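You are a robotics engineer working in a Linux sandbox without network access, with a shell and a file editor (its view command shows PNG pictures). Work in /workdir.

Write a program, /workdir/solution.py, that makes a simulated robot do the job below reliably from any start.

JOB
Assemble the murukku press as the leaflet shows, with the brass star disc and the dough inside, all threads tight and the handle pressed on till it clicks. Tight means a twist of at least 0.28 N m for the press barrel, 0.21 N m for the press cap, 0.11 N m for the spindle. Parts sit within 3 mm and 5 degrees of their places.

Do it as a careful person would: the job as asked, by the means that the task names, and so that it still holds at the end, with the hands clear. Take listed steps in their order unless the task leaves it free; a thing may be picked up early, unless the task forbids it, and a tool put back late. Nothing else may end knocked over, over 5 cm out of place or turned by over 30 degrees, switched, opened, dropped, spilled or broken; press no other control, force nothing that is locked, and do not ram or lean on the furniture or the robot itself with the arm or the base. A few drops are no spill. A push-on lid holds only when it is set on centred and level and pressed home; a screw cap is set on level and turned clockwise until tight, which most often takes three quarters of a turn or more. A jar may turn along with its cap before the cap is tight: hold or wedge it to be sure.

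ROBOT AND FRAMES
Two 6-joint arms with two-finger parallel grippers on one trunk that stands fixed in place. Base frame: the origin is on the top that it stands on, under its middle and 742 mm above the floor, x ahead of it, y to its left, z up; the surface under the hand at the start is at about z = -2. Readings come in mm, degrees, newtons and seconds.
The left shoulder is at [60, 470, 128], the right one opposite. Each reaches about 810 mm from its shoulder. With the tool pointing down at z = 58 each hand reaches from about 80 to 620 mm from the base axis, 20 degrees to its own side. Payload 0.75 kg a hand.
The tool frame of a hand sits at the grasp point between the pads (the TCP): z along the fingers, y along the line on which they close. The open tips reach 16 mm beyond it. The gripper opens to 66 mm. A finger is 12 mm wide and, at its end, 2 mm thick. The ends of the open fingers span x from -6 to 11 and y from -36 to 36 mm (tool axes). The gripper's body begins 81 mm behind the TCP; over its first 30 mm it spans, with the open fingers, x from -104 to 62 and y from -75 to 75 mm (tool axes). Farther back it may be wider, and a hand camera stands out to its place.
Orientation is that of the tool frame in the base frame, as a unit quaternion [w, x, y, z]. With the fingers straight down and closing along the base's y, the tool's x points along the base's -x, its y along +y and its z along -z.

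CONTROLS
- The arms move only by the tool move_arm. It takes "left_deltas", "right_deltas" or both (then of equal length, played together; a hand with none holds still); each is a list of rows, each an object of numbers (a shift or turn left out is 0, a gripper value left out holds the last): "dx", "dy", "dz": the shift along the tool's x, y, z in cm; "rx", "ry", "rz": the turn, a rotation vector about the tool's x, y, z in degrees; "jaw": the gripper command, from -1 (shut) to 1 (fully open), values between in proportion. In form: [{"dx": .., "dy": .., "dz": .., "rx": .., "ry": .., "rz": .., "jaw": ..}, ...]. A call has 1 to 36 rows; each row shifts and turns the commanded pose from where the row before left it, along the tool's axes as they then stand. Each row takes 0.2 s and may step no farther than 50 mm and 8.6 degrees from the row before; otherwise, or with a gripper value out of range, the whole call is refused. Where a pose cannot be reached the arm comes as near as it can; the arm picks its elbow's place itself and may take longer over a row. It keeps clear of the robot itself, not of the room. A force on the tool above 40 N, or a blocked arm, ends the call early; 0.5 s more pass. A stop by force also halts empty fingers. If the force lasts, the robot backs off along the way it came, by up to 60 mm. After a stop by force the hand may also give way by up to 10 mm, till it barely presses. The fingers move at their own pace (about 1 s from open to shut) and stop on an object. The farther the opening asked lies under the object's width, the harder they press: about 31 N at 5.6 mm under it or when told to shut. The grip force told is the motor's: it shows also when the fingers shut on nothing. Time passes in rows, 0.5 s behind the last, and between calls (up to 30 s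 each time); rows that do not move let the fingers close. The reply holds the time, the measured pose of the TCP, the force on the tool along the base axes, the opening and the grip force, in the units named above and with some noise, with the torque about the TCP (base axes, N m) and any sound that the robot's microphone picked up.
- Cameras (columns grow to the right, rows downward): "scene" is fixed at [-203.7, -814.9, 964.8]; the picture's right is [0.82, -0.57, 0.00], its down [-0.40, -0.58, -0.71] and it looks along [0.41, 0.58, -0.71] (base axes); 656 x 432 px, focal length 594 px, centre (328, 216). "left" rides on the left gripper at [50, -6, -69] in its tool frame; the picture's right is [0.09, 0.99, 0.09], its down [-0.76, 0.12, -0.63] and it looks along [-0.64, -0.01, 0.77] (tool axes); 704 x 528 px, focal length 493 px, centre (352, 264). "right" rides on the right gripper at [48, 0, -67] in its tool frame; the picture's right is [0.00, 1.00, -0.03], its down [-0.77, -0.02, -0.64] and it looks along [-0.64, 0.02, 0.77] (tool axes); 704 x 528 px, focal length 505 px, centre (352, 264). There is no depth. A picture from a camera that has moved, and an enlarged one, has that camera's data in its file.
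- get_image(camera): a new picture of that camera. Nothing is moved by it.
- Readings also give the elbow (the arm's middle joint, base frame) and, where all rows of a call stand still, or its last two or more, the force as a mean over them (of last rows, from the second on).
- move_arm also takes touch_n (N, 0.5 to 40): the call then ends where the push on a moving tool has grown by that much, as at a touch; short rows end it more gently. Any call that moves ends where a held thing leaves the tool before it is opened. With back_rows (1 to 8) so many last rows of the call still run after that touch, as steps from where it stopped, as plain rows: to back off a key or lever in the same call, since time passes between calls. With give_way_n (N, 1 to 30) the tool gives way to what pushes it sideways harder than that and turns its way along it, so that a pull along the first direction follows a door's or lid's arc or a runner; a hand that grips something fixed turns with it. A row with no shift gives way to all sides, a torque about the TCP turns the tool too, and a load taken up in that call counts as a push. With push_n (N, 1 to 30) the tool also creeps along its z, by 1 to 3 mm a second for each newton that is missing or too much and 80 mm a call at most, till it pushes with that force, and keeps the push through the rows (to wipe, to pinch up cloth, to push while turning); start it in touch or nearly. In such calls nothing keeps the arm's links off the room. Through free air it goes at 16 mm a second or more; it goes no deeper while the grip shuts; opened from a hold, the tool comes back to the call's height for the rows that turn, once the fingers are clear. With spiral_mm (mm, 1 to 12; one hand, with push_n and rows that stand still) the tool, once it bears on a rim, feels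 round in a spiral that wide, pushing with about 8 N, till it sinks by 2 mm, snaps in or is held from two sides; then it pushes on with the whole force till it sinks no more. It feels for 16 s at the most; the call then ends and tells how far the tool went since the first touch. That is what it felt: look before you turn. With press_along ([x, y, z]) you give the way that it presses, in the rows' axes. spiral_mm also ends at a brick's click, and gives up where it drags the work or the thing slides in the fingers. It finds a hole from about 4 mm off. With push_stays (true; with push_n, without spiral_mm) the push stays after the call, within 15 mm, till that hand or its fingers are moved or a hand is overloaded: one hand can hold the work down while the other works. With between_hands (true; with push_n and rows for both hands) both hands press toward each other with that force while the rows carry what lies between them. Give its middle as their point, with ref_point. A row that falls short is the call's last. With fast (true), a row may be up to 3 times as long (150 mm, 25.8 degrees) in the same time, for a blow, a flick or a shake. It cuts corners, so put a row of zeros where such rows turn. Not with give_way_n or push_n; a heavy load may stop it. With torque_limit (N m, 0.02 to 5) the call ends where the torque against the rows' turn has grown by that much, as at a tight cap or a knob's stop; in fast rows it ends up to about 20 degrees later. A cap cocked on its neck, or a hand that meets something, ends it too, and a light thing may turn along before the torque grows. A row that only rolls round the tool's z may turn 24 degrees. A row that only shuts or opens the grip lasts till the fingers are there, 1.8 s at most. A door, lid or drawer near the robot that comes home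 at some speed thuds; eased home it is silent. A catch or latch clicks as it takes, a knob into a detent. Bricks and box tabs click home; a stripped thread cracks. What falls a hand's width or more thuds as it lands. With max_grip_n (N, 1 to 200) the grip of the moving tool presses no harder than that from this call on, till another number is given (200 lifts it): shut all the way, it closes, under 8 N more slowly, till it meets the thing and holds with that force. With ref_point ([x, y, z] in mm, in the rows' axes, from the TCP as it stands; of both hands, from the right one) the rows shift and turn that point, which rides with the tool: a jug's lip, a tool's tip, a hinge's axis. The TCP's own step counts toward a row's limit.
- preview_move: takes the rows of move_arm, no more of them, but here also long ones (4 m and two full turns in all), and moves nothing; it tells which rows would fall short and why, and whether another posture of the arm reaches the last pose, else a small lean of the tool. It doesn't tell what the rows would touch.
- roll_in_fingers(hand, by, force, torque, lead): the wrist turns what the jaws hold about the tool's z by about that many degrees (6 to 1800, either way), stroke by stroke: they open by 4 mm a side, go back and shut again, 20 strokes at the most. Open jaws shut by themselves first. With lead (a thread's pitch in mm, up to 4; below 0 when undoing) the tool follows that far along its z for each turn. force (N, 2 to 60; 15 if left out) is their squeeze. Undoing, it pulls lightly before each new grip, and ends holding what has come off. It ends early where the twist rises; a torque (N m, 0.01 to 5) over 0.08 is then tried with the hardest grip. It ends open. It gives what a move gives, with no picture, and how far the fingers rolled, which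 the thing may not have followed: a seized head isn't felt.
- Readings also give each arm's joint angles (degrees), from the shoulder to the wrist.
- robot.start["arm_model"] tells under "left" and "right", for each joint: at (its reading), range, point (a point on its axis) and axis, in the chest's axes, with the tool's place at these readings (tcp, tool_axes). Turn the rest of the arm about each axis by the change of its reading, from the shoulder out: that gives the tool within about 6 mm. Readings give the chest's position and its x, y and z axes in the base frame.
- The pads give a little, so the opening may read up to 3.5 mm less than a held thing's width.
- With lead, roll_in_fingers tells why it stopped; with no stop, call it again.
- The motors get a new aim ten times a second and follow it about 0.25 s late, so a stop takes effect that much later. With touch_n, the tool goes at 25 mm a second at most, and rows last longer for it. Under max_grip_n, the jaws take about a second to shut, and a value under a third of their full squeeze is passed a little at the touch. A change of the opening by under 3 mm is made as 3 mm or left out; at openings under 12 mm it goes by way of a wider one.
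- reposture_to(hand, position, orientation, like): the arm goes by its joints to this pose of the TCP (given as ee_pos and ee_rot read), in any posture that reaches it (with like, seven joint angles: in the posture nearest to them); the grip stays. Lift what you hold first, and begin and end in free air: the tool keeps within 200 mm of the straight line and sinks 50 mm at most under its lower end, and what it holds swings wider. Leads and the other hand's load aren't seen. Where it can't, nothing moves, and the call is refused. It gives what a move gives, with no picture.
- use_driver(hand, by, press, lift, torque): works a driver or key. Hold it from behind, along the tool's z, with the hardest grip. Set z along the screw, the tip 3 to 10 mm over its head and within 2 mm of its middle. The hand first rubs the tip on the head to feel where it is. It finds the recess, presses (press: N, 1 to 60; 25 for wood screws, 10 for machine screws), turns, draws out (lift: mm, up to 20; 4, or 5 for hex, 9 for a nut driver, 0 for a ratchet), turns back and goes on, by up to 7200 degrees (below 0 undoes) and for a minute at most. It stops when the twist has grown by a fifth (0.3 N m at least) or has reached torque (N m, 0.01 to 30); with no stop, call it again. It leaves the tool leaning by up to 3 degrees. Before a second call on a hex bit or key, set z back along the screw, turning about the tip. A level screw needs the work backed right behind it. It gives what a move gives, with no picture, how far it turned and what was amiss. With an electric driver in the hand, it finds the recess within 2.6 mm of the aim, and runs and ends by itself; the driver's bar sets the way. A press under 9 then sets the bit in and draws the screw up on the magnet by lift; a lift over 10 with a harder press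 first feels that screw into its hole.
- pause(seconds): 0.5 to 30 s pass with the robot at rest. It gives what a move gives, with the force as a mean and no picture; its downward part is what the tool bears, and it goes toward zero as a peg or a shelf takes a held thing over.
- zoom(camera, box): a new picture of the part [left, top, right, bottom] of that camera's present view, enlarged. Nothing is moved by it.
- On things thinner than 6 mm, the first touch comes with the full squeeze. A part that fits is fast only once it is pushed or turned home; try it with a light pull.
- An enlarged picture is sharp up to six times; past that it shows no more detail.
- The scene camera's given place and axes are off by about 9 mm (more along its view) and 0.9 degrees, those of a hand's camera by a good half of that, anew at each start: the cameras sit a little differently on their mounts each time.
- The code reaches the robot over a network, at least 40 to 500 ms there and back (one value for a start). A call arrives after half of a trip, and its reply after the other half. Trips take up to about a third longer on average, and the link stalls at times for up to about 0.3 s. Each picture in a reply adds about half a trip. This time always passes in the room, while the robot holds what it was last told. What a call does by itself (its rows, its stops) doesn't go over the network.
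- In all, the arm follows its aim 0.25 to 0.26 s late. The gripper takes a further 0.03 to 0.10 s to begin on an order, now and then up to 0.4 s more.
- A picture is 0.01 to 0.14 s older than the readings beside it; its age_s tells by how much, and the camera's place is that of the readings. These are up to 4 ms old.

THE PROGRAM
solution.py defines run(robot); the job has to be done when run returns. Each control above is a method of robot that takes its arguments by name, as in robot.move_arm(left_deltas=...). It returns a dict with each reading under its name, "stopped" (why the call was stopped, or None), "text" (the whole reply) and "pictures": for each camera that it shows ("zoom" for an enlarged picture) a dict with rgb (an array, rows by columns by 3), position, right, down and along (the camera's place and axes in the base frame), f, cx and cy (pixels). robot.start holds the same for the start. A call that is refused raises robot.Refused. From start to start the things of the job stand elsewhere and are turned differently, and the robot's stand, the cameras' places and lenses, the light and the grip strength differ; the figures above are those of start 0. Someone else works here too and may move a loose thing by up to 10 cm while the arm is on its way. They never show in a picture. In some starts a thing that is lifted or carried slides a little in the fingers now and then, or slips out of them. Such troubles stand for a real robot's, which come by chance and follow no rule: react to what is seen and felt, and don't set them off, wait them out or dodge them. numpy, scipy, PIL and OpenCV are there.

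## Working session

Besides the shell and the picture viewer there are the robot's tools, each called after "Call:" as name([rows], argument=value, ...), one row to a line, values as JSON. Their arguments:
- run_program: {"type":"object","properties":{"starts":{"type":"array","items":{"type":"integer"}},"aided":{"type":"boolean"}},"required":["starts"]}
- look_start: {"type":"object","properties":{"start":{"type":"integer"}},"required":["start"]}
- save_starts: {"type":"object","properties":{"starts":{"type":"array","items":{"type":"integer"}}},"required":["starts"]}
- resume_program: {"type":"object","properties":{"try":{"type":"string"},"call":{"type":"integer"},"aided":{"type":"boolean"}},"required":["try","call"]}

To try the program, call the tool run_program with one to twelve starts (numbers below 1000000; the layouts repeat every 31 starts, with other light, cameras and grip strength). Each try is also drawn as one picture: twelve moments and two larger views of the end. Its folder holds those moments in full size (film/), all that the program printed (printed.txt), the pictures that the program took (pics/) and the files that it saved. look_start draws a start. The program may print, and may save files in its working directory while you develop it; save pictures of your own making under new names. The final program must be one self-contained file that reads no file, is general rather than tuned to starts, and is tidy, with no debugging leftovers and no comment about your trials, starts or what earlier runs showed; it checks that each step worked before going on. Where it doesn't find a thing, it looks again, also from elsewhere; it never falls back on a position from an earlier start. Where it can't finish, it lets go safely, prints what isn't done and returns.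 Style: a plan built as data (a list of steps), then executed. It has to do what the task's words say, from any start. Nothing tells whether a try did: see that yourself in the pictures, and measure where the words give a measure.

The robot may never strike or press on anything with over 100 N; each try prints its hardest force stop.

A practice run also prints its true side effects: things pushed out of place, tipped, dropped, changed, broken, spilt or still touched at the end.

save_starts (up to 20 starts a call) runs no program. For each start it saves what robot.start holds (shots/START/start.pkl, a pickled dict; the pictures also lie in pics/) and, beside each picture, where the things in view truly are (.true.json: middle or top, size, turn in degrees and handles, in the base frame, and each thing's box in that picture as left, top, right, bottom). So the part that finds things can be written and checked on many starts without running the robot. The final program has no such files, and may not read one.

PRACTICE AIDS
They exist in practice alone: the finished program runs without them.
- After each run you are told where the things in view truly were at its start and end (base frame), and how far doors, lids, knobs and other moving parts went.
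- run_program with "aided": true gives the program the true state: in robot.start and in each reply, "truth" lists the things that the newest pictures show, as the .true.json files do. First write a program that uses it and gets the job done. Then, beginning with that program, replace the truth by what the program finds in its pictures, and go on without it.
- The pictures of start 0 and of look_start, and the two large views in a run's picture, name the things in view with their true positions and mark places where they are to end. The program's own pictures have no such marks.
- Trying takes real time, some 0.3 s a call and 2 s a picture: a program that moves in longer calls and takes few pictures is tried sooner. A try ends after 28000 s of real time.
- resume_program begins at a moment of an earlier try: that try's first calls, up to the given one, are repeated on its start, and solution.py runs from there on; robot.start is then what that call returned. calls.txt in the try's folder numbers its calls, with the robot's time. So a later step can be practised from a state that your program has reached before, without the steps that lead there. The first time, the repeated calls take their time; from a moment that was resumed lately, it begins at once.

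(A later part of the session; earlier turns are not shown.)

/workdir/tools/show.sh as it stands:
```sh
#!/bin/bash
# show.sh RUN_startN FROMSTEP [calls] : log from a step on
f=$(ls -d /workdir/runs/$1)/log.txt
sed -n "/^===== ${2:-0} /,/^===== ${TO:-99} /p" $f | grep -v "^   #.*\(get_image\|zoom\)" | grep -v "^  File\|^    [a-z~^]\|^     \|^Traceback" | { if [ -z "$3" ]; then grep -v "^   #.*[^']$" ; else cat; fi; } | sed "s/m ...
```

```bash
cd /workdir && ls && wc -l src/*.py && ls runs | tail -15 && W=170 tools/show.sh 048_start13 5 c | head -150
```

```text
dev
pics
runs
shots
solution.py
src
start0
tmp
tools
  121 src/a_head.py
  242 src/b_shapes.py
  236 src/c_vision.py
  411 src/d_arm.py
  248 src/e_world.py
   45 src/f_site.py
  251 src/g_rig.py
  240 src/h_steps.py
   65 src/i_plan.py
   42 src/kin0.py
   90 src/vis0.py
 1991 total
045_start9
046_start11
047_start9
048_start1
048_start11
048_start13
048_start16
048_start18
048_start19
048_start21
048_start22
048_start23
048_start24
048_start25
048_start6
===== 5 put the dough into the barrel
 #216 t411 mv 17} p[281.2, -329.0, 209.6] F[1.0, 2.0, -8.5] M[0.12, -.4, .0] o66.0 g0.1 
 #217 t417 mv 21} p[159.4, -38.4, 196.7] F[-2.9, 22.4, -8.6] M[-.34, .05, .01] o65.5 g0.0 
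 seen tripod:0.81/0.6 barrel:0.95/0.9 | cost 196.8 s .991 table -4.6 new [] 1.2s
 #219 t420 mv 2, 'max_grip_n': 200.0} p[159.4, -38.8, 197.3] F[-1.6, 10.1, -1.5] M[0.05, -.11, .02] o54.6 g0.0 
 #220 t427 mv 32} p[203.3, 295.3, 104.3] F[4.0, -12.9, -1.7] M[-.14, .13, .0] o54.6 g0.1 
 seen dough:0.91/1.0 | cost 204.2 s .992 table -4.9 new [] .3s
 #222 t430 mv 8} p[244.1, 342.8, 94.7] F[4.3, -12.5, .5] M[0.26, .14, .25] o54.6 g0.0 
 settled 0 calls, miss [-.01 -.99 -.03 -.65 -.16 -.12]
 #224 t432 mv 8} p[244.0, 342.4, 65.8] F[0.7, -.9, 8.2] M[0.24, .12, .14] o54.6 g0.0 
 #225 t434 mv 2} p[243.8, 342.6, 61.6] F[-4.8, 10.1, -.6] M[-.27, .0, -.14] o54.6 g0.1 
 settled 1 calls, miss [-.05 .15 -.18 .33 .08 .65]
 #226 t436 mv 2, 'max_grip_n': 4.0} p[244.2, 342.3, 61.4] F[-1.0, 3.6, 1.2] M[-.1, .06, .03] o39.8 g2.3 STOP:stopped in row 2 (left hand): the held thing left the tool; t
 #227 t438 mv 2, 'max_grip_n': 4.0} p[244.7, 342.5, 61.1] F[-.9, 3.7, 1.4] M[-.28, .04, -.03] o36.6 g4.4 
 #228 t446 mv 36} p[225.5, 20.2, 229.0] F[0.9, -.7, -9.7] M[-.24, -.08, .01] o36.7 g5.0 
 #229 t448 mv 3} p[224.8, 16.2, 246.2] F[-2.9, 8.1, -4.2] M[0.32, .01, .04] o36.6 g4.8 
 LOAD dough foot [22.69 -.19 53.38] lean [-26.4 .09] moved [0.42 -.7 .26] q .95 .95 2 vs truth (([-.68, -.32, .69]), 1)
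 seen barrel:0.98/0.7 | cost 204.6 s .992 table -4.9 new [] .4s
 #231 t451 mv 10} p[166.7, -74.6, 223.5] F[2.3, -8.2, 6.9] M[0.33, .12, -.02] o36.7 g4.9 
 LOAD dough foot [22.55 -.21 53.58] lean [-26.35 .14] moved [-.13 -.02 .2 ] q .93 .93 2 vs truth (([-1.94, -1.19, 1.13]), 1)
 #233 t453 mv 4} p[164.8, -75.1, 213.5] F[-1.6, 19.2, -6.1] M[0.01, -.08, -.02] o36.7 g5.1 
 #234 t454 mv 2} p[165.8, -75.8, 214.7] F[-3.6, 21.9, -10.2] M[-.28, -.15, -.02] o36.6 g4.4 
 #235 t455 mv 2} p[165.9, -76.2, 215.0] F[-4.5, 21.8, -9.8] M[-.28, -.11, .01] o36.6 g5.7 
 settled 2 calls, miss [-.36 .43 6.4 .55 .14 -.09]
 LOAD dough foot [22.67 -.21 53.42] lean [-26.38 .14] moved [0.12 . -.16] q .91 .91 2 vs truth (([-1.07, -.9 , .61]), 0)
 DRIFT [0. .] [0] offset [-.39 .6 6.49]
 #237 t458 mv 11} p[166.4, -79.4, 198.8] F[-2.6, 6.4, -1.2] M[-.24, -.14, .05] o36.6 g4.7 
 DIP 14.5 [0.59 -1.79 -16.32]
 #238 t461 mv 12} p[165.3, -78.4, 161.8] F[4.6, -23.4, 3.8] M[0.39, .0, .01] o36.6 g4.3 
 #239 t467 mv 2, 'max_grip_n': 200.0} p[165.2, -78.3, 161.8] F[4.2, -23.7, 3.2] M[0.33, .09, .05] o36.6 g0.1 
 #240 t468 mv 2, 'max_grip_n': 200.0} p[165.2, -78.3, 161.9] F[4.0, -23.0, 4.9] M[0.32, .09, .03] o36.6 g0.0 
 #241 t469 mv 2, 'max_grip_n': 200.0} p[165.2, -78.3, 161.9] F[4.8, -23.1, 4.1] M[0.34, .05, .03] o36.6 g0.1 
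 #242 t470 mv 2, 'max_grip_n': 200.0} p[165.2, -78.3, 161.9] F[4.5, -22.9, 3.2] M[0.37, .03, .05] o36.6 g0.0 
 #243 t471 mv 2, 'max_grip_n': 200.0} p[165.2, -78.3, 161.9] F[4.6, -22.3, 4.1] M[0.34, .11, .0] o36.6 g0.0 
 #244 t472 mv 2} p[165.1, -78.4, 161.9] F[2.0, -9.1, 6.8] M[0.43, .22, .02] o36.6 g0.1 
 MOVED press tripod [161.0, -63.0, 33.0] [181.0, 53.0, 33.0] 0
 MOVED star disc [164.0, -81.0, 62.0] [188.0, 35.0, 62.0] 0
 MOVED dough roll [164.0, -82.0, 130.0] [186.0, 35.0, 92.0] 0
 MOVED press barrel [164.0, -80.0, 106.0] [188.0, 36.0, 106.0] 0
 #245 t478 mv 26} p[282.9, 336.1, 209.0] F[-.1, -.9, -8.9] M[-.12, -.32, .01] o54.6 g0.1 
 #246 t483 mv 19} p[162.8, -73.9, 252.7] F[-4.0, -16.4, -10.7] M[0.35, -.04, .03] o66.0 g0.0 
 seen | cost 204.6 s .992 table -4.9 new [] .8s
 MISSED dough 247
 #248 t486 mv 8} p[135.9, -178.6, 249.2] F[3.2, 14.3, 6.8] M[-.29, .16, -.02] o66.0 g0.0 
 seen | cost 204.6 s .992 table -4.9 new [] 1.6s
 MISSED dough 249
 #250 t492 mv 14} p[254.4, -138.9, 251.3] F[-8.4, -13.0, -9.5] M[0.3, -.22, .0] o66.0 g0.0 
 seen barrel:0.83/0.7 | cost 207.8 s .992 table -4.9 new ['barrel'] 2.1s
 MISSED dough 251
 #252 t499 mv 20} p[187.5, 32.5, 186.7] F[-4.1, -19.8, -6.7] M[-.06, -.07, .06] o66.0 g0.2 
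 seen barrel:0.99/0.8 | cost 208.9 s .992 table -4.8 new [] 1.8s
 MISSED dough 253
 #254 t504 mv 8} p[161.2, -70.1, 181.5] F[4.8, 17.3, 2.8] M[0.32, -.04, .02] o66.0 g0.0 
 seen tripod:0.83/1.0 barrel:0.84/0.9 | cost 208.3 s .992 table -4.9 new [] 2.5s
 MISSED dough 255
 #256 t510 mv 15} p[279.0, -27.5, 186.1] F[-9.0, -18.9, -7.9] M[0.28, -.22, -.03] o66.0 g0.0 
 seen tripod:0.85/1.0 barrel:0.97/0.8 | cost 210.7 s .992 table -4.9 new [] 1.9s
 MISSED dough 257
 #258 t514 mv 8} p[173.3, .3, 186.6] F[-3.7, -20.9, -9.0] M[0.34, -.12, .06] o66.0 g0.0 
 seen tripod:0.89/0.7 barrel:0.95/0.7 dough:0.87/0.3 | cost 218.3 s .992 table -4.9 new [] 1.2s
 INSPECT dough proud 6.67 tilt 2.8 [188.61 28.62 69.38] moved [26.36 109.82] vs truth (([1.28, -5.86, 6.34]), 0) tripod yaw 22.0
== checkpoint s5 259 real 669 s
===== 6 lay the piston on the dough
 #260 t517 mv 2, 'max_grip_n': 200.0} p[173.3, .3, 186.6] F[-3.3, -20.4, -7.9] M[0.32, -.15, .02] o66.0 g0.1 
 #261 t522 mv 19} p[158.3, -65.3, 122.2] F[3.8, 18.3, .7] M[-.33, .0, .09] o66.0 g0.0 
 seen tripod:0.87/1.0 | cost 218.2 s .992 table -4.8 new [] .7s
 #263 t525 mv 2, 'max_grip_n': 200.0} p[158.7, -65.8, 122.2] F[1.1, 7.4, -4.6] M[0.35, .01, .05] o30.9 g0.0 
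 #264 t528 mv 12} p[142.2, -7.6, 99.3] F[0.1, 12.9, -.4] M[-.3, -.02, -.21] o30.9 g0.0 
 settled 0 calls, miss [-.6 1.34 .01 .2 .06 -.33]
 #266 t531 mv 10} p[141.2, -8.5, 53.7] F[-1.3, 2.2, 6.3] M[-.26, -.07, -.24] o30.9 g0.0 
 #267 t532 mv 2} p[141.7, -9.5, 50.7] F[0.7, -5.8, 3.4] M[0.21, .04, .24] o30.9 g0.1 
 settled 1 calls, miss [-.22 -.54 -.51 -.43 -.15 -.09]
 #268 t533 mv 2, 'max_grip_n': 200.0} p[141.9, -9.1, 49.9] F[-.8, -3.5, 3.0] M[0.21, .19, .12] o9.5 g32.9 
 MOVED press tripod [181.0, 52.0, 33.0] [138.0, -21.0, 33.0] 0
 MOVED star disc [188.0, 35.0, 62.0] [151.0, -34.0, 62.0] 0
 MOVED dough roll [186.0, 34.0, 92.0] [148.0, -36.0, 92.0] 0
 MOVED press barrel [188.0, 36.0, 106.0] [151.0, -33.0, 106.0] 0
 #269 t538 mv 25} p[118.9, -109.0, 52.5] F[2.3, -1.4, .0] M[0.16, .27, .17] o0.0 g25.0 STOP:stopped in row 22 (right hand): the held thing left the tool; the commanded po
!! lay the piston on the dough: stopped in row 22 (right hand): the held thing left the tool; the commanded pose is now the measured one
 #270 t540 mv 2} p[120.1, -109.5, 53.2] F[0.3, 1.0, -10.6] M[0.22, .17, .27] o0.0 g25.9 
 #271 t541 mv 2, 'max_grip_n': 200.0} p[121.4, -107.7, 55.2] F[1.3, 5.5, -6.3] M[0.0, .08, -.03] o66.0 g0.0 
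 #272 t546 mv 17} p[158.6, -65.2, 128.3] F[-6.5, -15.1, -4.9] M[0.31, -.22, .06] o66.0 g0.0 
 seen | cost 218.2 s .992 table -4.8 new [] 3.4s
 MISSED tripod 273
 #274 t552 mv 8} p[162.7, -65.7, 167.4] F[-.8, .4, -10.0] M[0.34, -.02, .02] o66.0 g0.1 
 seen | cost 218.2 s .992 table -4.8 new [] 3.2s
 MISSED tripod 275
 #276 t559 mv 15} p[277.7, -22.6, 165.0] F[-9.3, -18.8, -5.9] M[0.07, -.09, -.03] o66.0 g0.0 
 seen | cost 218.2 s .992 table -4.8 new [] 3.9s
 MISSED tripod 277
 #278 t566 mv 9} p[172.4, 7.4, 173.4] F[1.5, 6.3, 3.4] M[-.32, .05, .06] o66.0 g0.1 
 seen | cost 218.2 s .992 table -4.8 new [] 2.9s
 MISSED tripod 279
 #280 t573 mv 16} p[267.9, -93.0, 163.0] F[8.8, 18.9, 3.3] M[-.35, .06, .05] o66.0 g0.1 
 seen | cost 218.2 s .992 table -4.8 new [] 3.2s
 MISSED tripod 281
 #282 t580 mv 16} p[184.3, 1.9, 182.0] F[-3.1, -14.3, -3.4] M[0.13, -.01, .05] o66.0 g0.2 
 seen | cost 218.2 s .992 table -4.8 new [] 2.5s
 MISSED tripod 283
 #284 t587 mv 16} p[133.9, -174.1, 167.5] F[4.2, 14.3, .5] M[0.32, -.03, -.06] o66.0 g0.1 
 seen | cost 218.2 s .992 table -4.8 new [] 3.5s
 MISSED tripod 285
 #286 t594 mv 15} p[251.0, -128.6, 164.2] F[-7.9, -13.5, -5.7] M[0.31, -.16, -.03] o66.0 g0.1 
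 seen | cost 218.2 s .992 table -4.8 new [] 3.2s
 MISSED tripod 287
 #288 t602 mv 16} p[183.7, 37.7, 178.3] F[-3.7, -20.6, -6.5] M[0.06, .06, .02] o66.0 g0.0 
 seen | cost 218.2 s .992 table -4.8 new [] 2.2s
 MISSED tripod 289
!! lay the piston on the dough: the tripod is not to be seen
 #290 t605 mv 2} p[183.9, 37.6, 178.4] F[-.6, -2.8, -.8] M[0.05, .06, .02] o66.0 g0.0 
 #291 t606 mv 2, 'max_grip_n': 200.0} p[183.9, 37.7, 178.4] F[-.5, -2.4, -1.0] M[0.04, .05, -.02] o66.0 g0.1 
 #292 t609 mv 13} p[172.7, -9.9, 166.8] F[-4.7, -16.6, -4.9] M[0.35, -.05, .0] o66.0 g0.1 STOP:stopped in row 9 (right hand): the force on the tool passed its limit at 40
!! lay the piston on the dough: stopped in row 9 (right hand): the force on the tool passed its limit at 40 N (the readings are from after the stop); the commanded pose i
 #293 t610 mv 2} p[173.0, -8.8, 167.5] F[0.8, .4, -1.1] M[-.22, .1, -.02] o66.0 g0.1 ['stops so far: 1, the hardest at 40 N']
 #294 t611 mv 2, 'max_grip_n': 200.0} p[173.0, -8.8, 167.5] F[0.7, -.1, .3] M[-.18, .17, .03] o66.0 g0.0 ['stops so far: 1, the hardest at 40 N']
 #295 t614 mv 10} p[172.7, -13.1, 166.0] F[-3.1, -15.3, -2.9] M[-.31, .11, -.06] o66.0 g0.2 STOP:stopped in row 7 (right hand): the force on the tool passed its limit at 
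!! lay the piston on the dough: stopped in row 7 (right hand): the force on the tool passed its limit at 40 N (the readings are from after the stop); the commanded pose i
 #296 t615 mv 2} p[173.1, -10.9, 168.9] F[-1.2, -8.6, -3.1] M[-.28, .12, .02] o66.0 g0.1 ['stops so far: 2, the hardest at 40 N']
 #297 t616 mv 2, 'max_grip_n': 200.0} p[173.1, -10.9, 168.9] F[-.8, -8.4, -3.3] M[-.26, .16, .01] o66.0 g0.0 ['stops so far: 2, the hardest at 40 N']
 #298 t618 mv 10} p[173.4, -12.4, 164.4] F[-2.9, -11.6, -4.3] M[-.31, .02, .02] o66.0 g0.0 STOP:stopped in row 7 (right hand): the force on the tool passed its limit at 4
!! lay the piston on the dough: stopped in row 7 (right hand): the force on the tool passed its limit at 40 N (the readings are from after the stop); the commanded pose i
 #299 t620 mv 2} p[173.2, -9.1, 165.9] F[-1.5, -1.7, -1.4] M[-.35, .03, -.01] o66.0 g0.1 ['stops so far: 3, the hardest at 40 N']
 #300 t621 mv 2, 'max_grip_n': 200.0} p[173.2, -9.0, 166.0] F[-.5, -2.1, -2.4] M[-.39, .02, .0] o66.0 g0.0 ['stops so far: 3, the hardest at 40 N']
 MOVED press tripod [138.0, -21.0, 33.0] [128.0, -22.0, 39.0] 9
 MOVED star disc [152.0, -34.0, 62.0] [138.0, -37.0, 68.0] 9
 MOVED dough roll [150.0, -36.0, 92.0] [132.0, -41.0, 97.0] 9
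 MOVED press barrel [151.0, -33.0, 106.0] [131.0, -38.0, 112.0] 9
 TURNED press barrel 37.0 at 301 twists []
 #301 t624 mv 10} p[159.3, -54.9, 137.9] F[-.7, .2, 6.0] M[0.33, .45, -.32] o66.0 g0.1 ['stops so far: 3, the hardest at 40 N']
 seen | cost 218.2 s .992 table -4.8 new [] 3.5s
 MISSED tripod 302
 MOVED press tripod [128.0, -22.0, 39.0] [107.0, -40.0, 35.0] 1
 MOVED star disc [138.0, -37.0, 68.0] [124.0, -49.0, 63.0] 1
 MOVED dough roll [132.0, -41.0, 97.0] [123.0, -52.0, 94.0] 1
 MOVED press barrel [131.0, -38.0, 112.0] [123.0, -49.0, 107.0] 1
 #303 t630 mv 7} p[160.0, -67.4, 155.6] F[0.8, 6.2, -7.4] M[0.17, -.05, -.18] o66.0 g0.0 ['stops so far: 3, the hardest at 40 N']
 seen | cost 218.2 s .992 table -4.8 new [] 3.0s
 MISSED tripod 304
 MOVED press tripod [107.0, -40.0, 35.0] [227.0, -76.0, 54.0] 97
 MOVED star disc [124.0, -49.0, 63.0] [253.0, -80.0, 31.0] 97
 MOVED dough roll [123.0, -52.0, 94.0] [322.0, -91.0, 20.0] 97
 MOVED press barrel [123.0, -49.0, 107.0] [296.0, -87.0, 27.0] 97
 TURNED press barrel -8.0 at 305 twists []
 #305 t636 mv 14} p[276.7, -25.0, 161.8] F[-10.0, -19.1, -5.5] M[0.07, -.15, .0] o66.0 g0.1 ['stops so far: 3, the hardest at 40 N']
 seen | cost 218.2 s .992 table -4.8 new [] 2.7s
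 MISSED tripod 306
 #307 t642 mv 10} p[172.5, 4.7, 174.6] F[-3.4, -17.0, -6.9] M[0.33, .01, .09] o66.0 g0.0 ['stops so far: 3, the hardest at 40 N']
 seen | cost 218.2 s .992 table -4.8 new [] 2.2s
 MISSED tripod 308
 #309 t648 mv 15} p[265.1, -92.3, 163.3] F[9.0, 17.8, 2.8] M[0.27, -.04, .04] o66.0 g0.1 ['stops so far: 3, the hardest at 40 N']
```

```bash
cd /workdir && cat src/g_rig.py
```

```text
# ------------------------------------------------ looking, carrying, grasping

# Views for the left hand, mirrored for the right: TCP, heading, lean ahead, lean aside.
SURVEY = [((270, 270, 230), 0, -15, 0), ((300, 380, 200), 0, -15, 0), ((340, 340, 200), -45, 0, 0),
          ((320, 390, 200), -90, 0, 0), ((340, 380, 200), -135, -15, 0), ((300, 300, 200), -135, -15, 0),
          ((340, 240, 190), -130, 0, -15), ((300, 130, 170), -95, 8, 15), ((230, 90, 200), -40, -10, -15),
          ((290, 240, 170), -10, 12, 20), ((310, 170, 200), 80, 0, 0)]
PARKED = ((280, 330, 210), -40)
CLEARANCE, BERTH = 15.0, 24.0       # kept above and beside the things on the way
TRAY_HEIGHT = 15.0
FARTHEST_VIEW = 380.0               # the leaflet stands behind the trays
NEAR = 270.0                        # parts as near as this to the camera are measured in passing
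LIES_IN = {DISC: TRIPOD, DOUGH: BARREL, PISTON: BARREL, SPINDLE: CAP}
LEG_GRIP = Grip(42.0, 9.5, 22, [leg + 180 for leg in LEGS], behind=57.0, lean=35)
HOLDER = [radius * toward(a) + 33 * UP for radius in (8, 18) for a in range(0, 360, 30)]


class Rig:
    """The two arms and what they know."""

    def __init__(self, robot):
        self.left, self.right = self.arms = [Arm(robot, "left"), Arm(robot, "right")]
        self.world = World(self.arms)
        self.room = None
        self.site = None
        self.working = self.right
        self.failed_grasps = []

    def mirrored(self, arm, at, heading, ahead=0, aside=0):
        side = 1 if arm is self.left else -1
        return pointing_down(np.multiply(at, (1, side, 1)), side * heading) @ pose(turn=(side * aside, -ahead, 0))

    def employ(self, arm):
        """Let this arm work next, with the other one out of its way."""
        if self.working not in (None, arm):
            self.travel(self.working, self.mirrored(self.working, *PARKED))
        self.working = arm
        return arm

    def travel(self, arm, target):
        """Go to target, or as near above it as is clear, rising and leaning no more than the way requires."""
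        headroom = self.world.headroom(BERTH, floor=self.world.table + TRAY_HEIGHT)
        cloud = np.concatenate([hand_cloud(arm.opening)] + ([arm.load.cloud] if arm.load else []))

        def lowest_clear(T):
            return T[2, 3] + CLEARANCE - headroom(apply(T, cloud))

        poses = [arm.tool] + arm.line_to(arm.eased(target), 25)
        heights = np.array([lowest_clear(arm.eased(at_height(T, lowest_clear(T)))) for T in poses])
        for end in (0, -1):
            heights[end] = max(heights[end], poses[end][2, 3])
        heights = np.minimum(np.maximum.accumulate(heights), np.maximum.accumulate(heights[::-1])[::-1])
        path = poses[:1]
        for T, height in zip(poses[1:] + poses[-1:], np.r_[np.maximum(heights[:-1], heights[1:]), heights[-1]]):
            climb = np.linspace(path[-1][2, 3], height, int(np.ceil(abs(height - path[-1][2, 3]) / 12 - 0.2)) + 1)
            path += [at_height(path[-1], z) for z in climb[1:]] + [at_height(T, height)]
        arm.follow([arm.eased(T) for T in path[1:]])

    def vantage(self, arm, part, T):
        """A pose near T and no lower, from which the camera sees the part past fingers and load."""
        placed, scale = self.world.current[part].pose, self.world.scale
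        frame = arm.adopt(copy(arm.first_picture), arm.q)
        hidden = self.world.hider(frame, part)
        if arm.load:
            frame.block(apply(arm.tool, arm.load.cloud))

        def merit(view):
            frame.camera = view @ arm.camera_mount
            points = part.outline(apply(inverse(placed), frame.eye) / scale, True)[0] * scale
            in_view = frame.shows(frame.project(apply(placed, points * (1.1, 1.1, 1))))
            detour = np.linalg.norm(view[:3, 3] - T[:3, 3]) + 0.3 * flat_distance(view[:3, 3], arm.tool[:3, 3])
            return np.mean(in_view & ~hidden(apply(placed, points))) - detour / 600

        ahead, aside = toward(heading_of(T)), toward(heading_of(T) + 90)
        views = [arm.eased(pose(y * aside - x * ahead + z * UP) @ T)
                 for x in range(-20, 81, 20) for y in range(-125, 126, 25) for z in (0, 35, 70)]
        return next((view for view in sorted(views, key=merit, reverse=True) if self.may_go(arm, view)), T)

    @staticmethod
    def may_go(arm, T):
        q = arm.joints_for(T)
        return q is not None and q[1] > BACKMOST and flat_distance(T[:3, 3], (0, 0)) > MAST_BERTH - 10

    def find(self, arm, part, T):
        """Look at the part from near T, and round about if it is not there; returns where it is."""
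        world = self.world
        self.travel(arm, self.vantage(arm, part, T))
        if part in world.observe(arm.look(), [part], NEAR):
            return world.current[part].at
        return self.search(arm, part, world.current[part].at)

    def search(self, arm, part, centre):
        """Look round a point for the part, or for the part of the press that it lies in; returns where it is."""
        world = self.world
        container = LIES_IN.get(part) if part in world.mounted else None
        out, height = arm.outward(centre), max(arm.tool[2, 3], world.table + 170)
        places = [centre] + [centre + 110 * toward(out + a) for a in (90, -90, 180, 0)]
        for place, turn in product(places, (0, 70, -70)):
            view = arm.eased(at_height(pointing_down(place - 110 * toward(out + turn), out + turn), height))
            if self.may_go(arm, view) and view[0, 3] < FARTHEST_VIEW and tilt_of(view) > 155:
                self.travel(arm, view)
                seen = world.observe(arm.look(), [part, container], NEAR)
                if part in seen:
                    return world.current[part].at
                if container in seen and flat_distance(world.current[container].at, centre) > 12:
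                    return world.current[container].at
        raise Failure(f"the {part.name} is not to be seen")

    def grasp_pose(self, arm, part, grip):
        """Of the ways to take the part, an untried one with level jaws, room round the hand and little effort."""
        world = self.world
        hand = hand_cloud(grip.opening(world.scale))
        headrooms = {berth: world.headroom(berth, but=part) for berth in np.arange(CELL, BERTH + 1, CELL)}

        def cost(T):
            cramp = CELL * sum(room(apply(T, hand)) < berth for berth, room in headrooms.items())
            tried = sum((T[:3, 1] @ failed[:3, 1]) ** 8 for failed in self.failed_grasps)
            return arm.effort(T) + cramp + 150 * abs(T[2, 1]) + 30 * tried

        grasp = min(grip.tool_poses(world.current[part].pose, world.scale), key=cost)
        if not arm.reaches(grasp):
            raise Failure(f"the {part.name} is out of the {arm.side} hand's reach")
        return grasp

    def hover(self, arm, part, T):
        """Go above T, and make sure that the part is still there."""
        self.travel(arm, T)
        if self.world.misses(arm.look(), part):
            raise Failure(f"the {part.name} has been moved")

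    def reach_round(self, arm, part, grasp, within):
        """Bring the open fingers down round a part."""
        self.hover(arm, part, grasp)
        arm.settle(at_height(grasp, arm.tool[2, 3]), within=(1.5, 3.0, 1.2))
        arm.move(raised(grasp, 2), 6)
        arm.settle(grasp, within=within)

    def close_on(self, arm, part, grip):
        if grip.force < 10:
            arm.set_opening(self.world.scale * grip.width - 2.5, grip.force)
        arm.set_opening(0, grip.force)
        if not grip.fits(arm.opening, self.world.scale):
            raise Failure(f"the fingers have missed the {part.name}")

    def arm_for(self, part, grip):
        """The nearest arm that can take the part to the press; the left one gets there only leaning."""
        arms = self.arms if grip.lean else [self.right]
        return min(arms, key=lambda arm: flat_distance(arm.shoulder, self.world.current[part].at))

    def pick(self, part, grip):
        """Take the part; returns the arm that holds it."""
        world = self.world
        if part in world.mounted:
            world.current[part].slack = ASKEW
        for _ in range(4):
            believed, top = world.current[part].at, world.top_of(part)
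            arm = self.employ(self.arm_for(part, grip))
            arm.set_opening(grip.opening(world.scale))
            above = at_height(self.grasp_pose(arm, part, grip), top[2] + FINGERTIP[2] + CLEARANCE + 10)
            if flat_distance(self.find(arm, part, above), believed) < 6:
                break
        grasp = self.grasp_pose(arm, part, grip)
        self.failed_grasps.append(grasp)
        self.reach_round(arm, part, grasp, (0.7, min(1.2, part.height / 3), 0.6))
        if grip.sink:
            arm.dip(FINGERTIP, arm.tool[2, 3] - grasp[2, 3] + grip.sink, 0)
        self.close_on(arm, part, grip)
        self.failed_grasps.clear()
        placed = world.current.pop(part).pose
        world.mounted.pop(part, None)
        arm.load = Load(part, grip, world.scale, inverse(arm.tool) @ placed, placed)
        return arm

    def release(self, arm, grip):
        if arm.load:
            placed = arm.tool @ arm.load.pose
            self.world.expect(arm.load.part, placed, placed[2, 3] - self.world.table, LOOSE)
            arm.load = None
        arm.set_opening(grip.opening(self.world.scale))
        arm.relax()

    def put_down(self, arm, placed):
        """Set the load down at this pose."""
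        T = placed @ inverse(arm.load.pose)
        self.travel(arm, T)
        arm.move(raised(T, 3), 6)
        arm.dip(arm.load.foot, arm.tool[2, 3] - T[2, 3], 0)
        self.release(arm, arm.load.grip)

    def recover(self):
        """After a failure: stop pressing, and note a load that has slipped out."""
        arm, world = self.working, self.world
        arm.relax()
        load = arm.load
        if load and not load.grip.fits(arm.opening, world.scale):
            arm.load = None
            world.expect(load.part, pose((*apply(arm.tool, load.foot)[:2], world.table)), 0.0, ASKEW)

    def inspect(self, part, height, axis):
        """Look at a part that should now top the press at this height; returns how much higher it is."""
        world = self.world
        world.mounted[part] = height
        world.expect_press(axis)
        self.look_at_press(self.right, part)
        return world.current[part].at[2] - world.table - world.scale * height

    def look_at_press(self, arm, part):
        """Look at a part of the press, and follow the press if someone has moved it."""
        world = self.world
        self.employ(arm)
        for _ in range(3):
            top = max((world.top_of(other) for other in world.mounted), key=lambda point: point[2]) + CLEARANCE * UP
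            believed, heading = world.current[part].at, arm.outward(top)
            T = arm.load.tool_for(top, heading) if arm.load else pointing_down(top + (FINGERTIP[2] + 10) * UP, heading)
            found = self.find(arm, part, T)
            if flat_distance(found, believed) < 12:
                return
            world.expect_press(found)
        raise Failure("the press does not stay in its place")

    def press_strayed(self):
        return flat_distance(self.world.current[TRIPOD].at, self.site) > 20

    def draw_press_back(self):
        """If someone has moved the press from its site, slide it back by a leg."""
        world = self.world
        for _ in range(4):
            if not self.press_strayed():
                return
            if self.working.load:
                self.put_down(self.working, self.working.load.source)
            arm = self.employ(self.right)
            arm.set_opening(FULL_OPENING)
            stand = world.current[TRIPOD].at
            out = arm.outward(stand)
            found = self.find(arm, TRIPOD, pointing_down(stand - 110 * toward(out) + 130 * UP, out))
            if flat_distance(found, stand) < 12:
                grasps = LEG_GRIP.tool_poses(world.current[TRIPOD].pose, world.scale)
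                grasp = min(grasps, key=lambda T: abs(wrapped(heading_of(T) - 100)))
                arm.set_opening(LEG_GRIP.opening(world.scale))
                self.reach_round(arm, TRIPOD, grasp, (1.5, 1.5, 1.5))
                self.close_on(arm, TRIPOD, LEG_GRIP)
                start = arm.tool
                arm.move(pose((self.site - found) * (1, 1, 0)) @ start, 5, touching=True)
                found = found + (arm.tool - start)[:3, 3]
                self.release(arm, LEG_GRIP)
            world.expect_press(found)
            self.look_at_press(arm, list(world.mounted)[-1])
        raise Failure("the press does not come back to its site")
```

```bash
cd /workdir && cat src/h_steps.py src/i_plan.py
```

```text
# --------------------------------------------------------------------- steps

GRIPS = {
    TRIPOD: Grip(68.5, 7.2, 11, tuple(a for a in range(0, 360, 15) if 20 < a % 120 < 100),
                 ahead=3.2, aside=32.5, lean=20),
    DISC: Grip(1.3, 55.0, 12, ahead=5.5, lean=13, sink=3.0),
    BARREL: Grip(63.0, 56.0, 12, lean=20),
    DOUGH: Grip(43.0, 43.0, 12, lean=27, force=4.0),
    PISTON: Grip(11.0, 17.8, 8),
    CAP: Grip(16.0, 27.9, 20, range(30, 360, 60), ahead=0.5),
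    SPINDLE: Grip(71.0, 23.6, 20, ahead=0.5),
    HANDLE: Grip(3.0, 21.4, 20, range(0, 360, 180), ahead=3.2),
}
FEELING = np.array([(x, y, 0) for x, y in product(np.arange(-3.5, 3.6, 0.25), repeat=2)])  # where a mouth may be


@dataclass(frozen=True)
class Joint:
    """How a part goes onto the press; heights are above the table, at scale 1."""
    part: Part
    base: Part          # the part on or in whose mouth it is set
    entry: float        # it has found the mouth once it has sunk this far
    off_centre: float   # or if it rests this near the mouth's middle
    depth: float        # how far it is lowered before it is let go
    loose: float        # its height once it is let go
    home: float         # its height in the finished press
    play: float = 2.0   # how far it may seem to be from these heights
    lean: float = 5.0   # how far it may seem to lean
    turn: float = 0.0   # how far it is screwed in before it is let go
    pitch: float = 0.0
    tight: float = 0.0  # N m


def find_parts(rig):
    """Find all parts, and calibrate the arms on them."""
    world = rig.world

    def missing():
        return [part for part in PARTS if part not in world.current]

    overview = []
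    for arm in rig.arms:
        rig.employ(arm)
        for view in SURVEY:
            arm.move(rig.mirrored(arm, *view))
            overview.append(arm.look())
        arm.mount = fit_camera_mount(overview[-len(SURVEY):], arm.mount, arm.opening)
        for picture in overview[-len(SURVEY):]:
            world.observe(arm.adopt(picture, picture.q), missing())
    for picture in overview:
        picture.camera = nudged(picture.arm.camera_at(picture.q)[0], picture.slack)
        world.observe(picture, missing())
    for arm in rig.arms:
        for part in missing():
            with suppress(Failure):
                rig.search(rig.employ(arm), part, rig.mirrored(arm, *SURVEY[0])[:3, 3])
    if missing():
        raise Failure("not to be seen: " + ", ".join(part.name for part in missing()))
    world.fixtures = world.current[SPINDLE].at + HOLDER
    rig.room = table_room(world, overview)


def stand_tripod(rig, joints):
    """Stand the tripod where the arms reach the joints with ease."""
    world = rig.world
    reaches = []
    for joint in joints:
        grip, seat = GRIPS[joint.part], pose((0, 0, world.table + world.scale * (joint.loose + joint.depth)))
        arm = rig.left if grip.lean else rig.right
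        reaches.append((arm, arm.reach_with(grip.tool_poses(seat @ spun(-grip.headings[0]), world.scale)[0])))
    arm = rig.working if rig.working.load else rig.pick(TRIPOD, GRIPS[TRIPOD])
    site = best_site(world, rig.room, reaches)
    site = min((site @ spun(a) for a in (0, 120, 240)), key=lambda T: arm.effort(T @ inverse(arm.load.pose)))
    rig.site = site[:3, 3]
    rig.put_down(arm, site)
    rig.inspect(TRIPOD, 0.0, rig.site)
    if flat_distance(world.current[TRIPOD].at, rig.site) > 8 or tilt_of(world.current[TRIPOD].pose) > 2:
        raise Failure("the tripod does not stand where it should")


def likeliest_shift(misses):
    """How far from where it was seen a mouth most likely is, given the shifts at which it was missed."""
    chance = np.exp(-np.linalg.norm(FEELING, axis=1))
    for miss in misses:
        chance *= 1 - 0.85 * np.exp(-np.linalg.norm((FEELING - miss)[:, :2], axis=1) ** 4)
    return FEELING[chance.argmax()]


def offer(rig, arm, joint):
    """Bring the load to the mouth of its base, and feel it in."""
    world, load = rig.world, arm.load
    rig.look_at_press(arm, joint.base)
    if rig.press_strayed():
        raise Failure("the press has been moved")
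    mouth, depth, landings = world.top_of(joint.base), world.scale * joint.depth, []

    def aimed(shift=0):
        return load.tool_for(mouth + shift, arm.outward(mouth) + joint.turn / 2)

    def offset():
        return apply(arm.tool, load.foot) - mouth

    def mouth_seen():
        return world.top_of(joint.base) + world.drift(arm.look(), joint.base)

    rig.hover(arm, joint.base, aimed())
    for _ in range(10):
        shift = likeliest_shift(landings)
        for _ in range(3):
            arm.move(raised(aimed(shift), 8), 5)
            arm.settle(aimed(shift), load.foot, (0.6, 2.0, 0.8), above=6.0)
            believed, mouth = offset(), mouth_seen()
            if np.linalg.norm(offset() - believed) < 1:
                break
        arm.dip(load.foot, offset()[2] + min(depth, joint.entry + 2), 2.0 if depth else 0.0)
        if joint.off_centre:
            mouth = mouth_seen()
        landings.append(offset())
        rim = max(0, np.median(landings, axis=0)[2] - 0.8)
        arm.roll(joint.turn, 15)
        if offset()[2] < rim - joint.entry or np.hypot(*offset()[:2]) < joint.off_centre:
            if joint.depth > joint.entry + 2:
                arm.move(raised(aimed(shift), -depth), 3, touching=True)
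            return
        arm.roll(-joint.turn, 15)
        arm.lift(4 - offset()[2])
    raise Failure(f"the {joint.part.name} does not find its place on the {joint.base.name}")


def sits_right(rig, joint):
    proud = rig.inspect(joint.part, joint.loose, rig.world.top_of(joint.base))
    level = tilt_of(rig.world.current[joint.part].pose) < joint.lean
    return level and joint.home - joint.loose - joint.play < proud < joint.play


def set_on(rig, joint):
    """Take a part from where it lies, set it on the press and let go."""
    world, part, grip = rig.world, joint.part, GRIPS[joint.part]
    if part in world.mounted and sits_right(rig, joint):
        return
    rig.draw_press_back()
    if not rig.working.load:
        arm = rig.arm_for(part, grip)
        if all(sighting.picture.arm is not arm for sighting in world.current[joint.base].sightings):
            rig.look_at_press(arm, joint.base)
        rig.pick(part, grip)
    offer(rig, rig.working, joint)
    rig.release(rig.working, grip)
    if not sits_right(rig, joint):
        raise Failure(f"the {part.name} does not sit right")


def turn_to_stop(arm, tight, friction):
    """Turn clockwise as far as the wrist goes; returns True once the twist is well over tight."""
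    step = 28
    while arm.rolled + step < ROLL_RANGE:
        arm.roll(step, 15)
        twist = arm.twist() - friction
        if twist > 1.3 * tight and (twist > 1.3 * tight + 0.1 or arm.twist(0.6) - friction > 1.3 * tight):
            return True
        step = 7 if twist > 0.7 * tight else 28
    return False


def screw_home(rig, joint):
    """Screw a part on, stroke by stroke, until it is tight."""
    world, part, arm = rig.world, joint.part, rig.employ(rig.right)
    grip = replace(GRIPS[part], ahead=0.0, lean=0.0)
    if not world.current[part].sightings:
        rig.look_at_press(arm, part)
    rig.draw_press_back()
    axis, yaw = world.current[part].at, world.current[part].yaw
    height, home = axis[2], world.table + world.scale * joint.home

    def wound_back():
        """The grasp that leaves the wrist the longest stroke, and the wrist's turn in it."""
        grasps = grip.tool_poses(pose((*axis[:2], height), (0, 0, yaw)), world.scale)
        turns = [(T, arm.handedness * q[5]) for T in grasps if (q := arm.joints_for(T)) is not None]
        if not turns:
            raise Failure("the press is out of reach")
        return min(turns, key=lambda option: (option[1] + ROLL_RANGE - 6) % 360)

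    arm.set_opening(grip.opening(world.scale))
    rig.reach_round(arm, part, wound_back()[0], (0.8, 1.2, 0.8))
    arm.roll(-3, 3)
    arm.roll(3, 3)
    friction = max(0.0, arm.twist(0.6))
    world.expect_press(axis)
    for _ in range(int(1.5 * max(0, height - home) / joint.pitch) + 3):
        rig.close_on(arm, part, grip)
        start, first, free = arm.rolled, arm.tool[:3, 3], arm.aim - arm.drive * arm.lag
        arm.command([free + share * arm.pressing(5.0) for share in (0.5, 1)])
        tight = turn_to_stop(arm, joint.tight, friction)
        axis, yaw = (first + arm.tool[:3, 3]) / 2, heading_of(arm.tool) - grip.headings[0]
        height = max(home, height - joint.pitch * (arm.rolled - start) / 360)
        arm.relax()
        rig.release(arm, grip)
        if tight:
            break
        grasp, turn = wound_back()
        arm.roll(turn - arm.rolled, 20)
        arm.settle(grasp, within=(1.2, 1.5, 1.0))
    proud = rig.inspect(part, joint.home, axis)
    if not tight or proud > joint.play:
        raise Failure(f"the {part.name} is not screwed home")


def press_home(rig, joint):
    """Press on the middle of a part with the shut fingers, harder and harder until it clicks."""
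    world, part, arm = rig.world, joint.part, rig.employ(rig.right)
    if not world.current[part].sightings:
        rig.look_at_press(arm, part)
    top = world.top_of(part)
    T = arm.eased(pointing_down(top, arm.outward(top)) @ pose(-FINGERTIP))
    arm.set_opening(0)
    for forces in ((8, 12, 16, 20), (10, 28), (10, 38)):
        if arm.clicked:
            break
        rig.hover(arm, part, T)
        arm.move(raised(T, 5), 5)
        arm.settle(T, within=(0.8, 1.5, 0.8), above=3.0)
        arm.dip(FINGERTIP, arm.tool[2, 3] - T[2, 3] + 1, 3.0)
        with suppress(Stopped):
            for force in forces:
                upright = arm.joints_for(at_height(T, arm.tool[2, 3]), arm.q)
                arm.command([upright - arm.sag + arm.pressing(force) - arm.lag * ELBOW] * 3)
                if arm.clicked:
                    break
        arm.relax()
    rig.travel(arm, T)
    arm.set_opening(FULL_OPENING)
    proud = rig.inspect(part, joint.home, top)
    if not arm.clicked or proud > joint.play:
        raise Failure(f"the {part.name} has not clicked home")


def clear_hands(rig):
    rig.employ(None)


# ---------------------------------------------------------------------- plan

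DISC_JOINT = Joint(DISC, TRIPOD, entry=2, off_centre=2.0, depth=0, loose=65.25, home=65.25, play=3.5)
BARREL_JOINT = Joint(BARREL, TRIPOD, entry=0.6, off_centre=1.0, depth=2, loose=75.5, home=68.3, play=2.5,
                     pitch=2.0, tight=0.28)
DOUGH_JOINT = Joint(DOUGH, BARREL, entry=6, off_centre=0, depth=39, loose=68.1, home=68.1, play=14.0, lean=20.0)
PISTON_JOINT = Joint(PISTON, BARREL, entry=4, off_centre=0, depth=24, loose=128.0, home=128.0, play=4.0)
CAP_JOINT = Joint(CAP, BARREL, entry=2, off_centre=1.5, depth=0.5, loose=153.0, home=147.5, pitch=2.0, tight=0.21)
SPINDLE_JOINT = Joint(SPINDLE, CAP, entry=2.5, off_centre=0, depth=3.5, loose=170.5, home=150.3, play=3.0,
                      turn=310, pitch=5.0, tight=0.11)
HANDLE_JOINT = Joint(HANDLE, SPINDLE, entry=3, off_centre=0, depth=9, loose=236.5, home=235.3, play=4.0, lean=8.0)

PLAN = [
    ("find the parts", find_parts),
    ("stand the tripod within reach", stand_tripod, (BARREL_JOINT, HANDLE_JOINT)),
    ("lay the star disc into the ring", set_on, DISC_JOINT),
    ("set the barrel into the ring", set_on, BARREL_JOINT),
    ("screw the barrel tight", screw_home, BARREL_JOINT),
    ("put the dough into the barrel", set_on, DOUGH_JOINT),
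    ("lay the piston on the dough", set_on, PISTON_JOINT),
    ("set the cap on the barrel", set_on, CAP_JOINT),
    ("screw the cap tight", screw_home, CAP_JOINT),
    ("set the spindle into the cap", set_on, SPINDLE_JOINT),
    ("screw the spindle tight", screw_home, SPINDLE_JOINT),
    ("set the handle on the spindle", set_on, HANDLE_JOINT),
    ("press the handle on till it clicks", press_home, HANDLE_JOINT),
    ("take the hands clear", clear_hands),
]
ATTEMPTS = 6


def carry_out(robot, rig, name, action, *arguments):
    """Try a step until its own check passes; returns whether it did."""
    for _ in range(ATTEMPTS):
        try:
            action(rig, *arguments)
            return True
        except (Failure, robot.Refused) as trouble:
            print(f"{name}: {trouble}")
        with suppress(Failure, robot.Refused):
            rig.recover()
    return False


def give_up(robot, rig):
    """Put back what is held, and take the hands clear."""
    arm = rig.working
    with suppress(Failure, robot.Refused):
        if arm.load:
            rig.put_down(arm, arm.load.source)
    with suppress(Failure, robot.Refused):
        arm.set_opening(FULL_OPENING)
        clear_hands(rig)


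def run(robot):
    rig = Rig(robot)
    for number, step in enumerate(PLAN):
        if not carry_out(robot, rig, *step):
            give_up(robot, rig)
            print("Not done: " + "; ".join(name for name, *_ in PLAN[number:]))
            return
    print("The press is assembled.")
```

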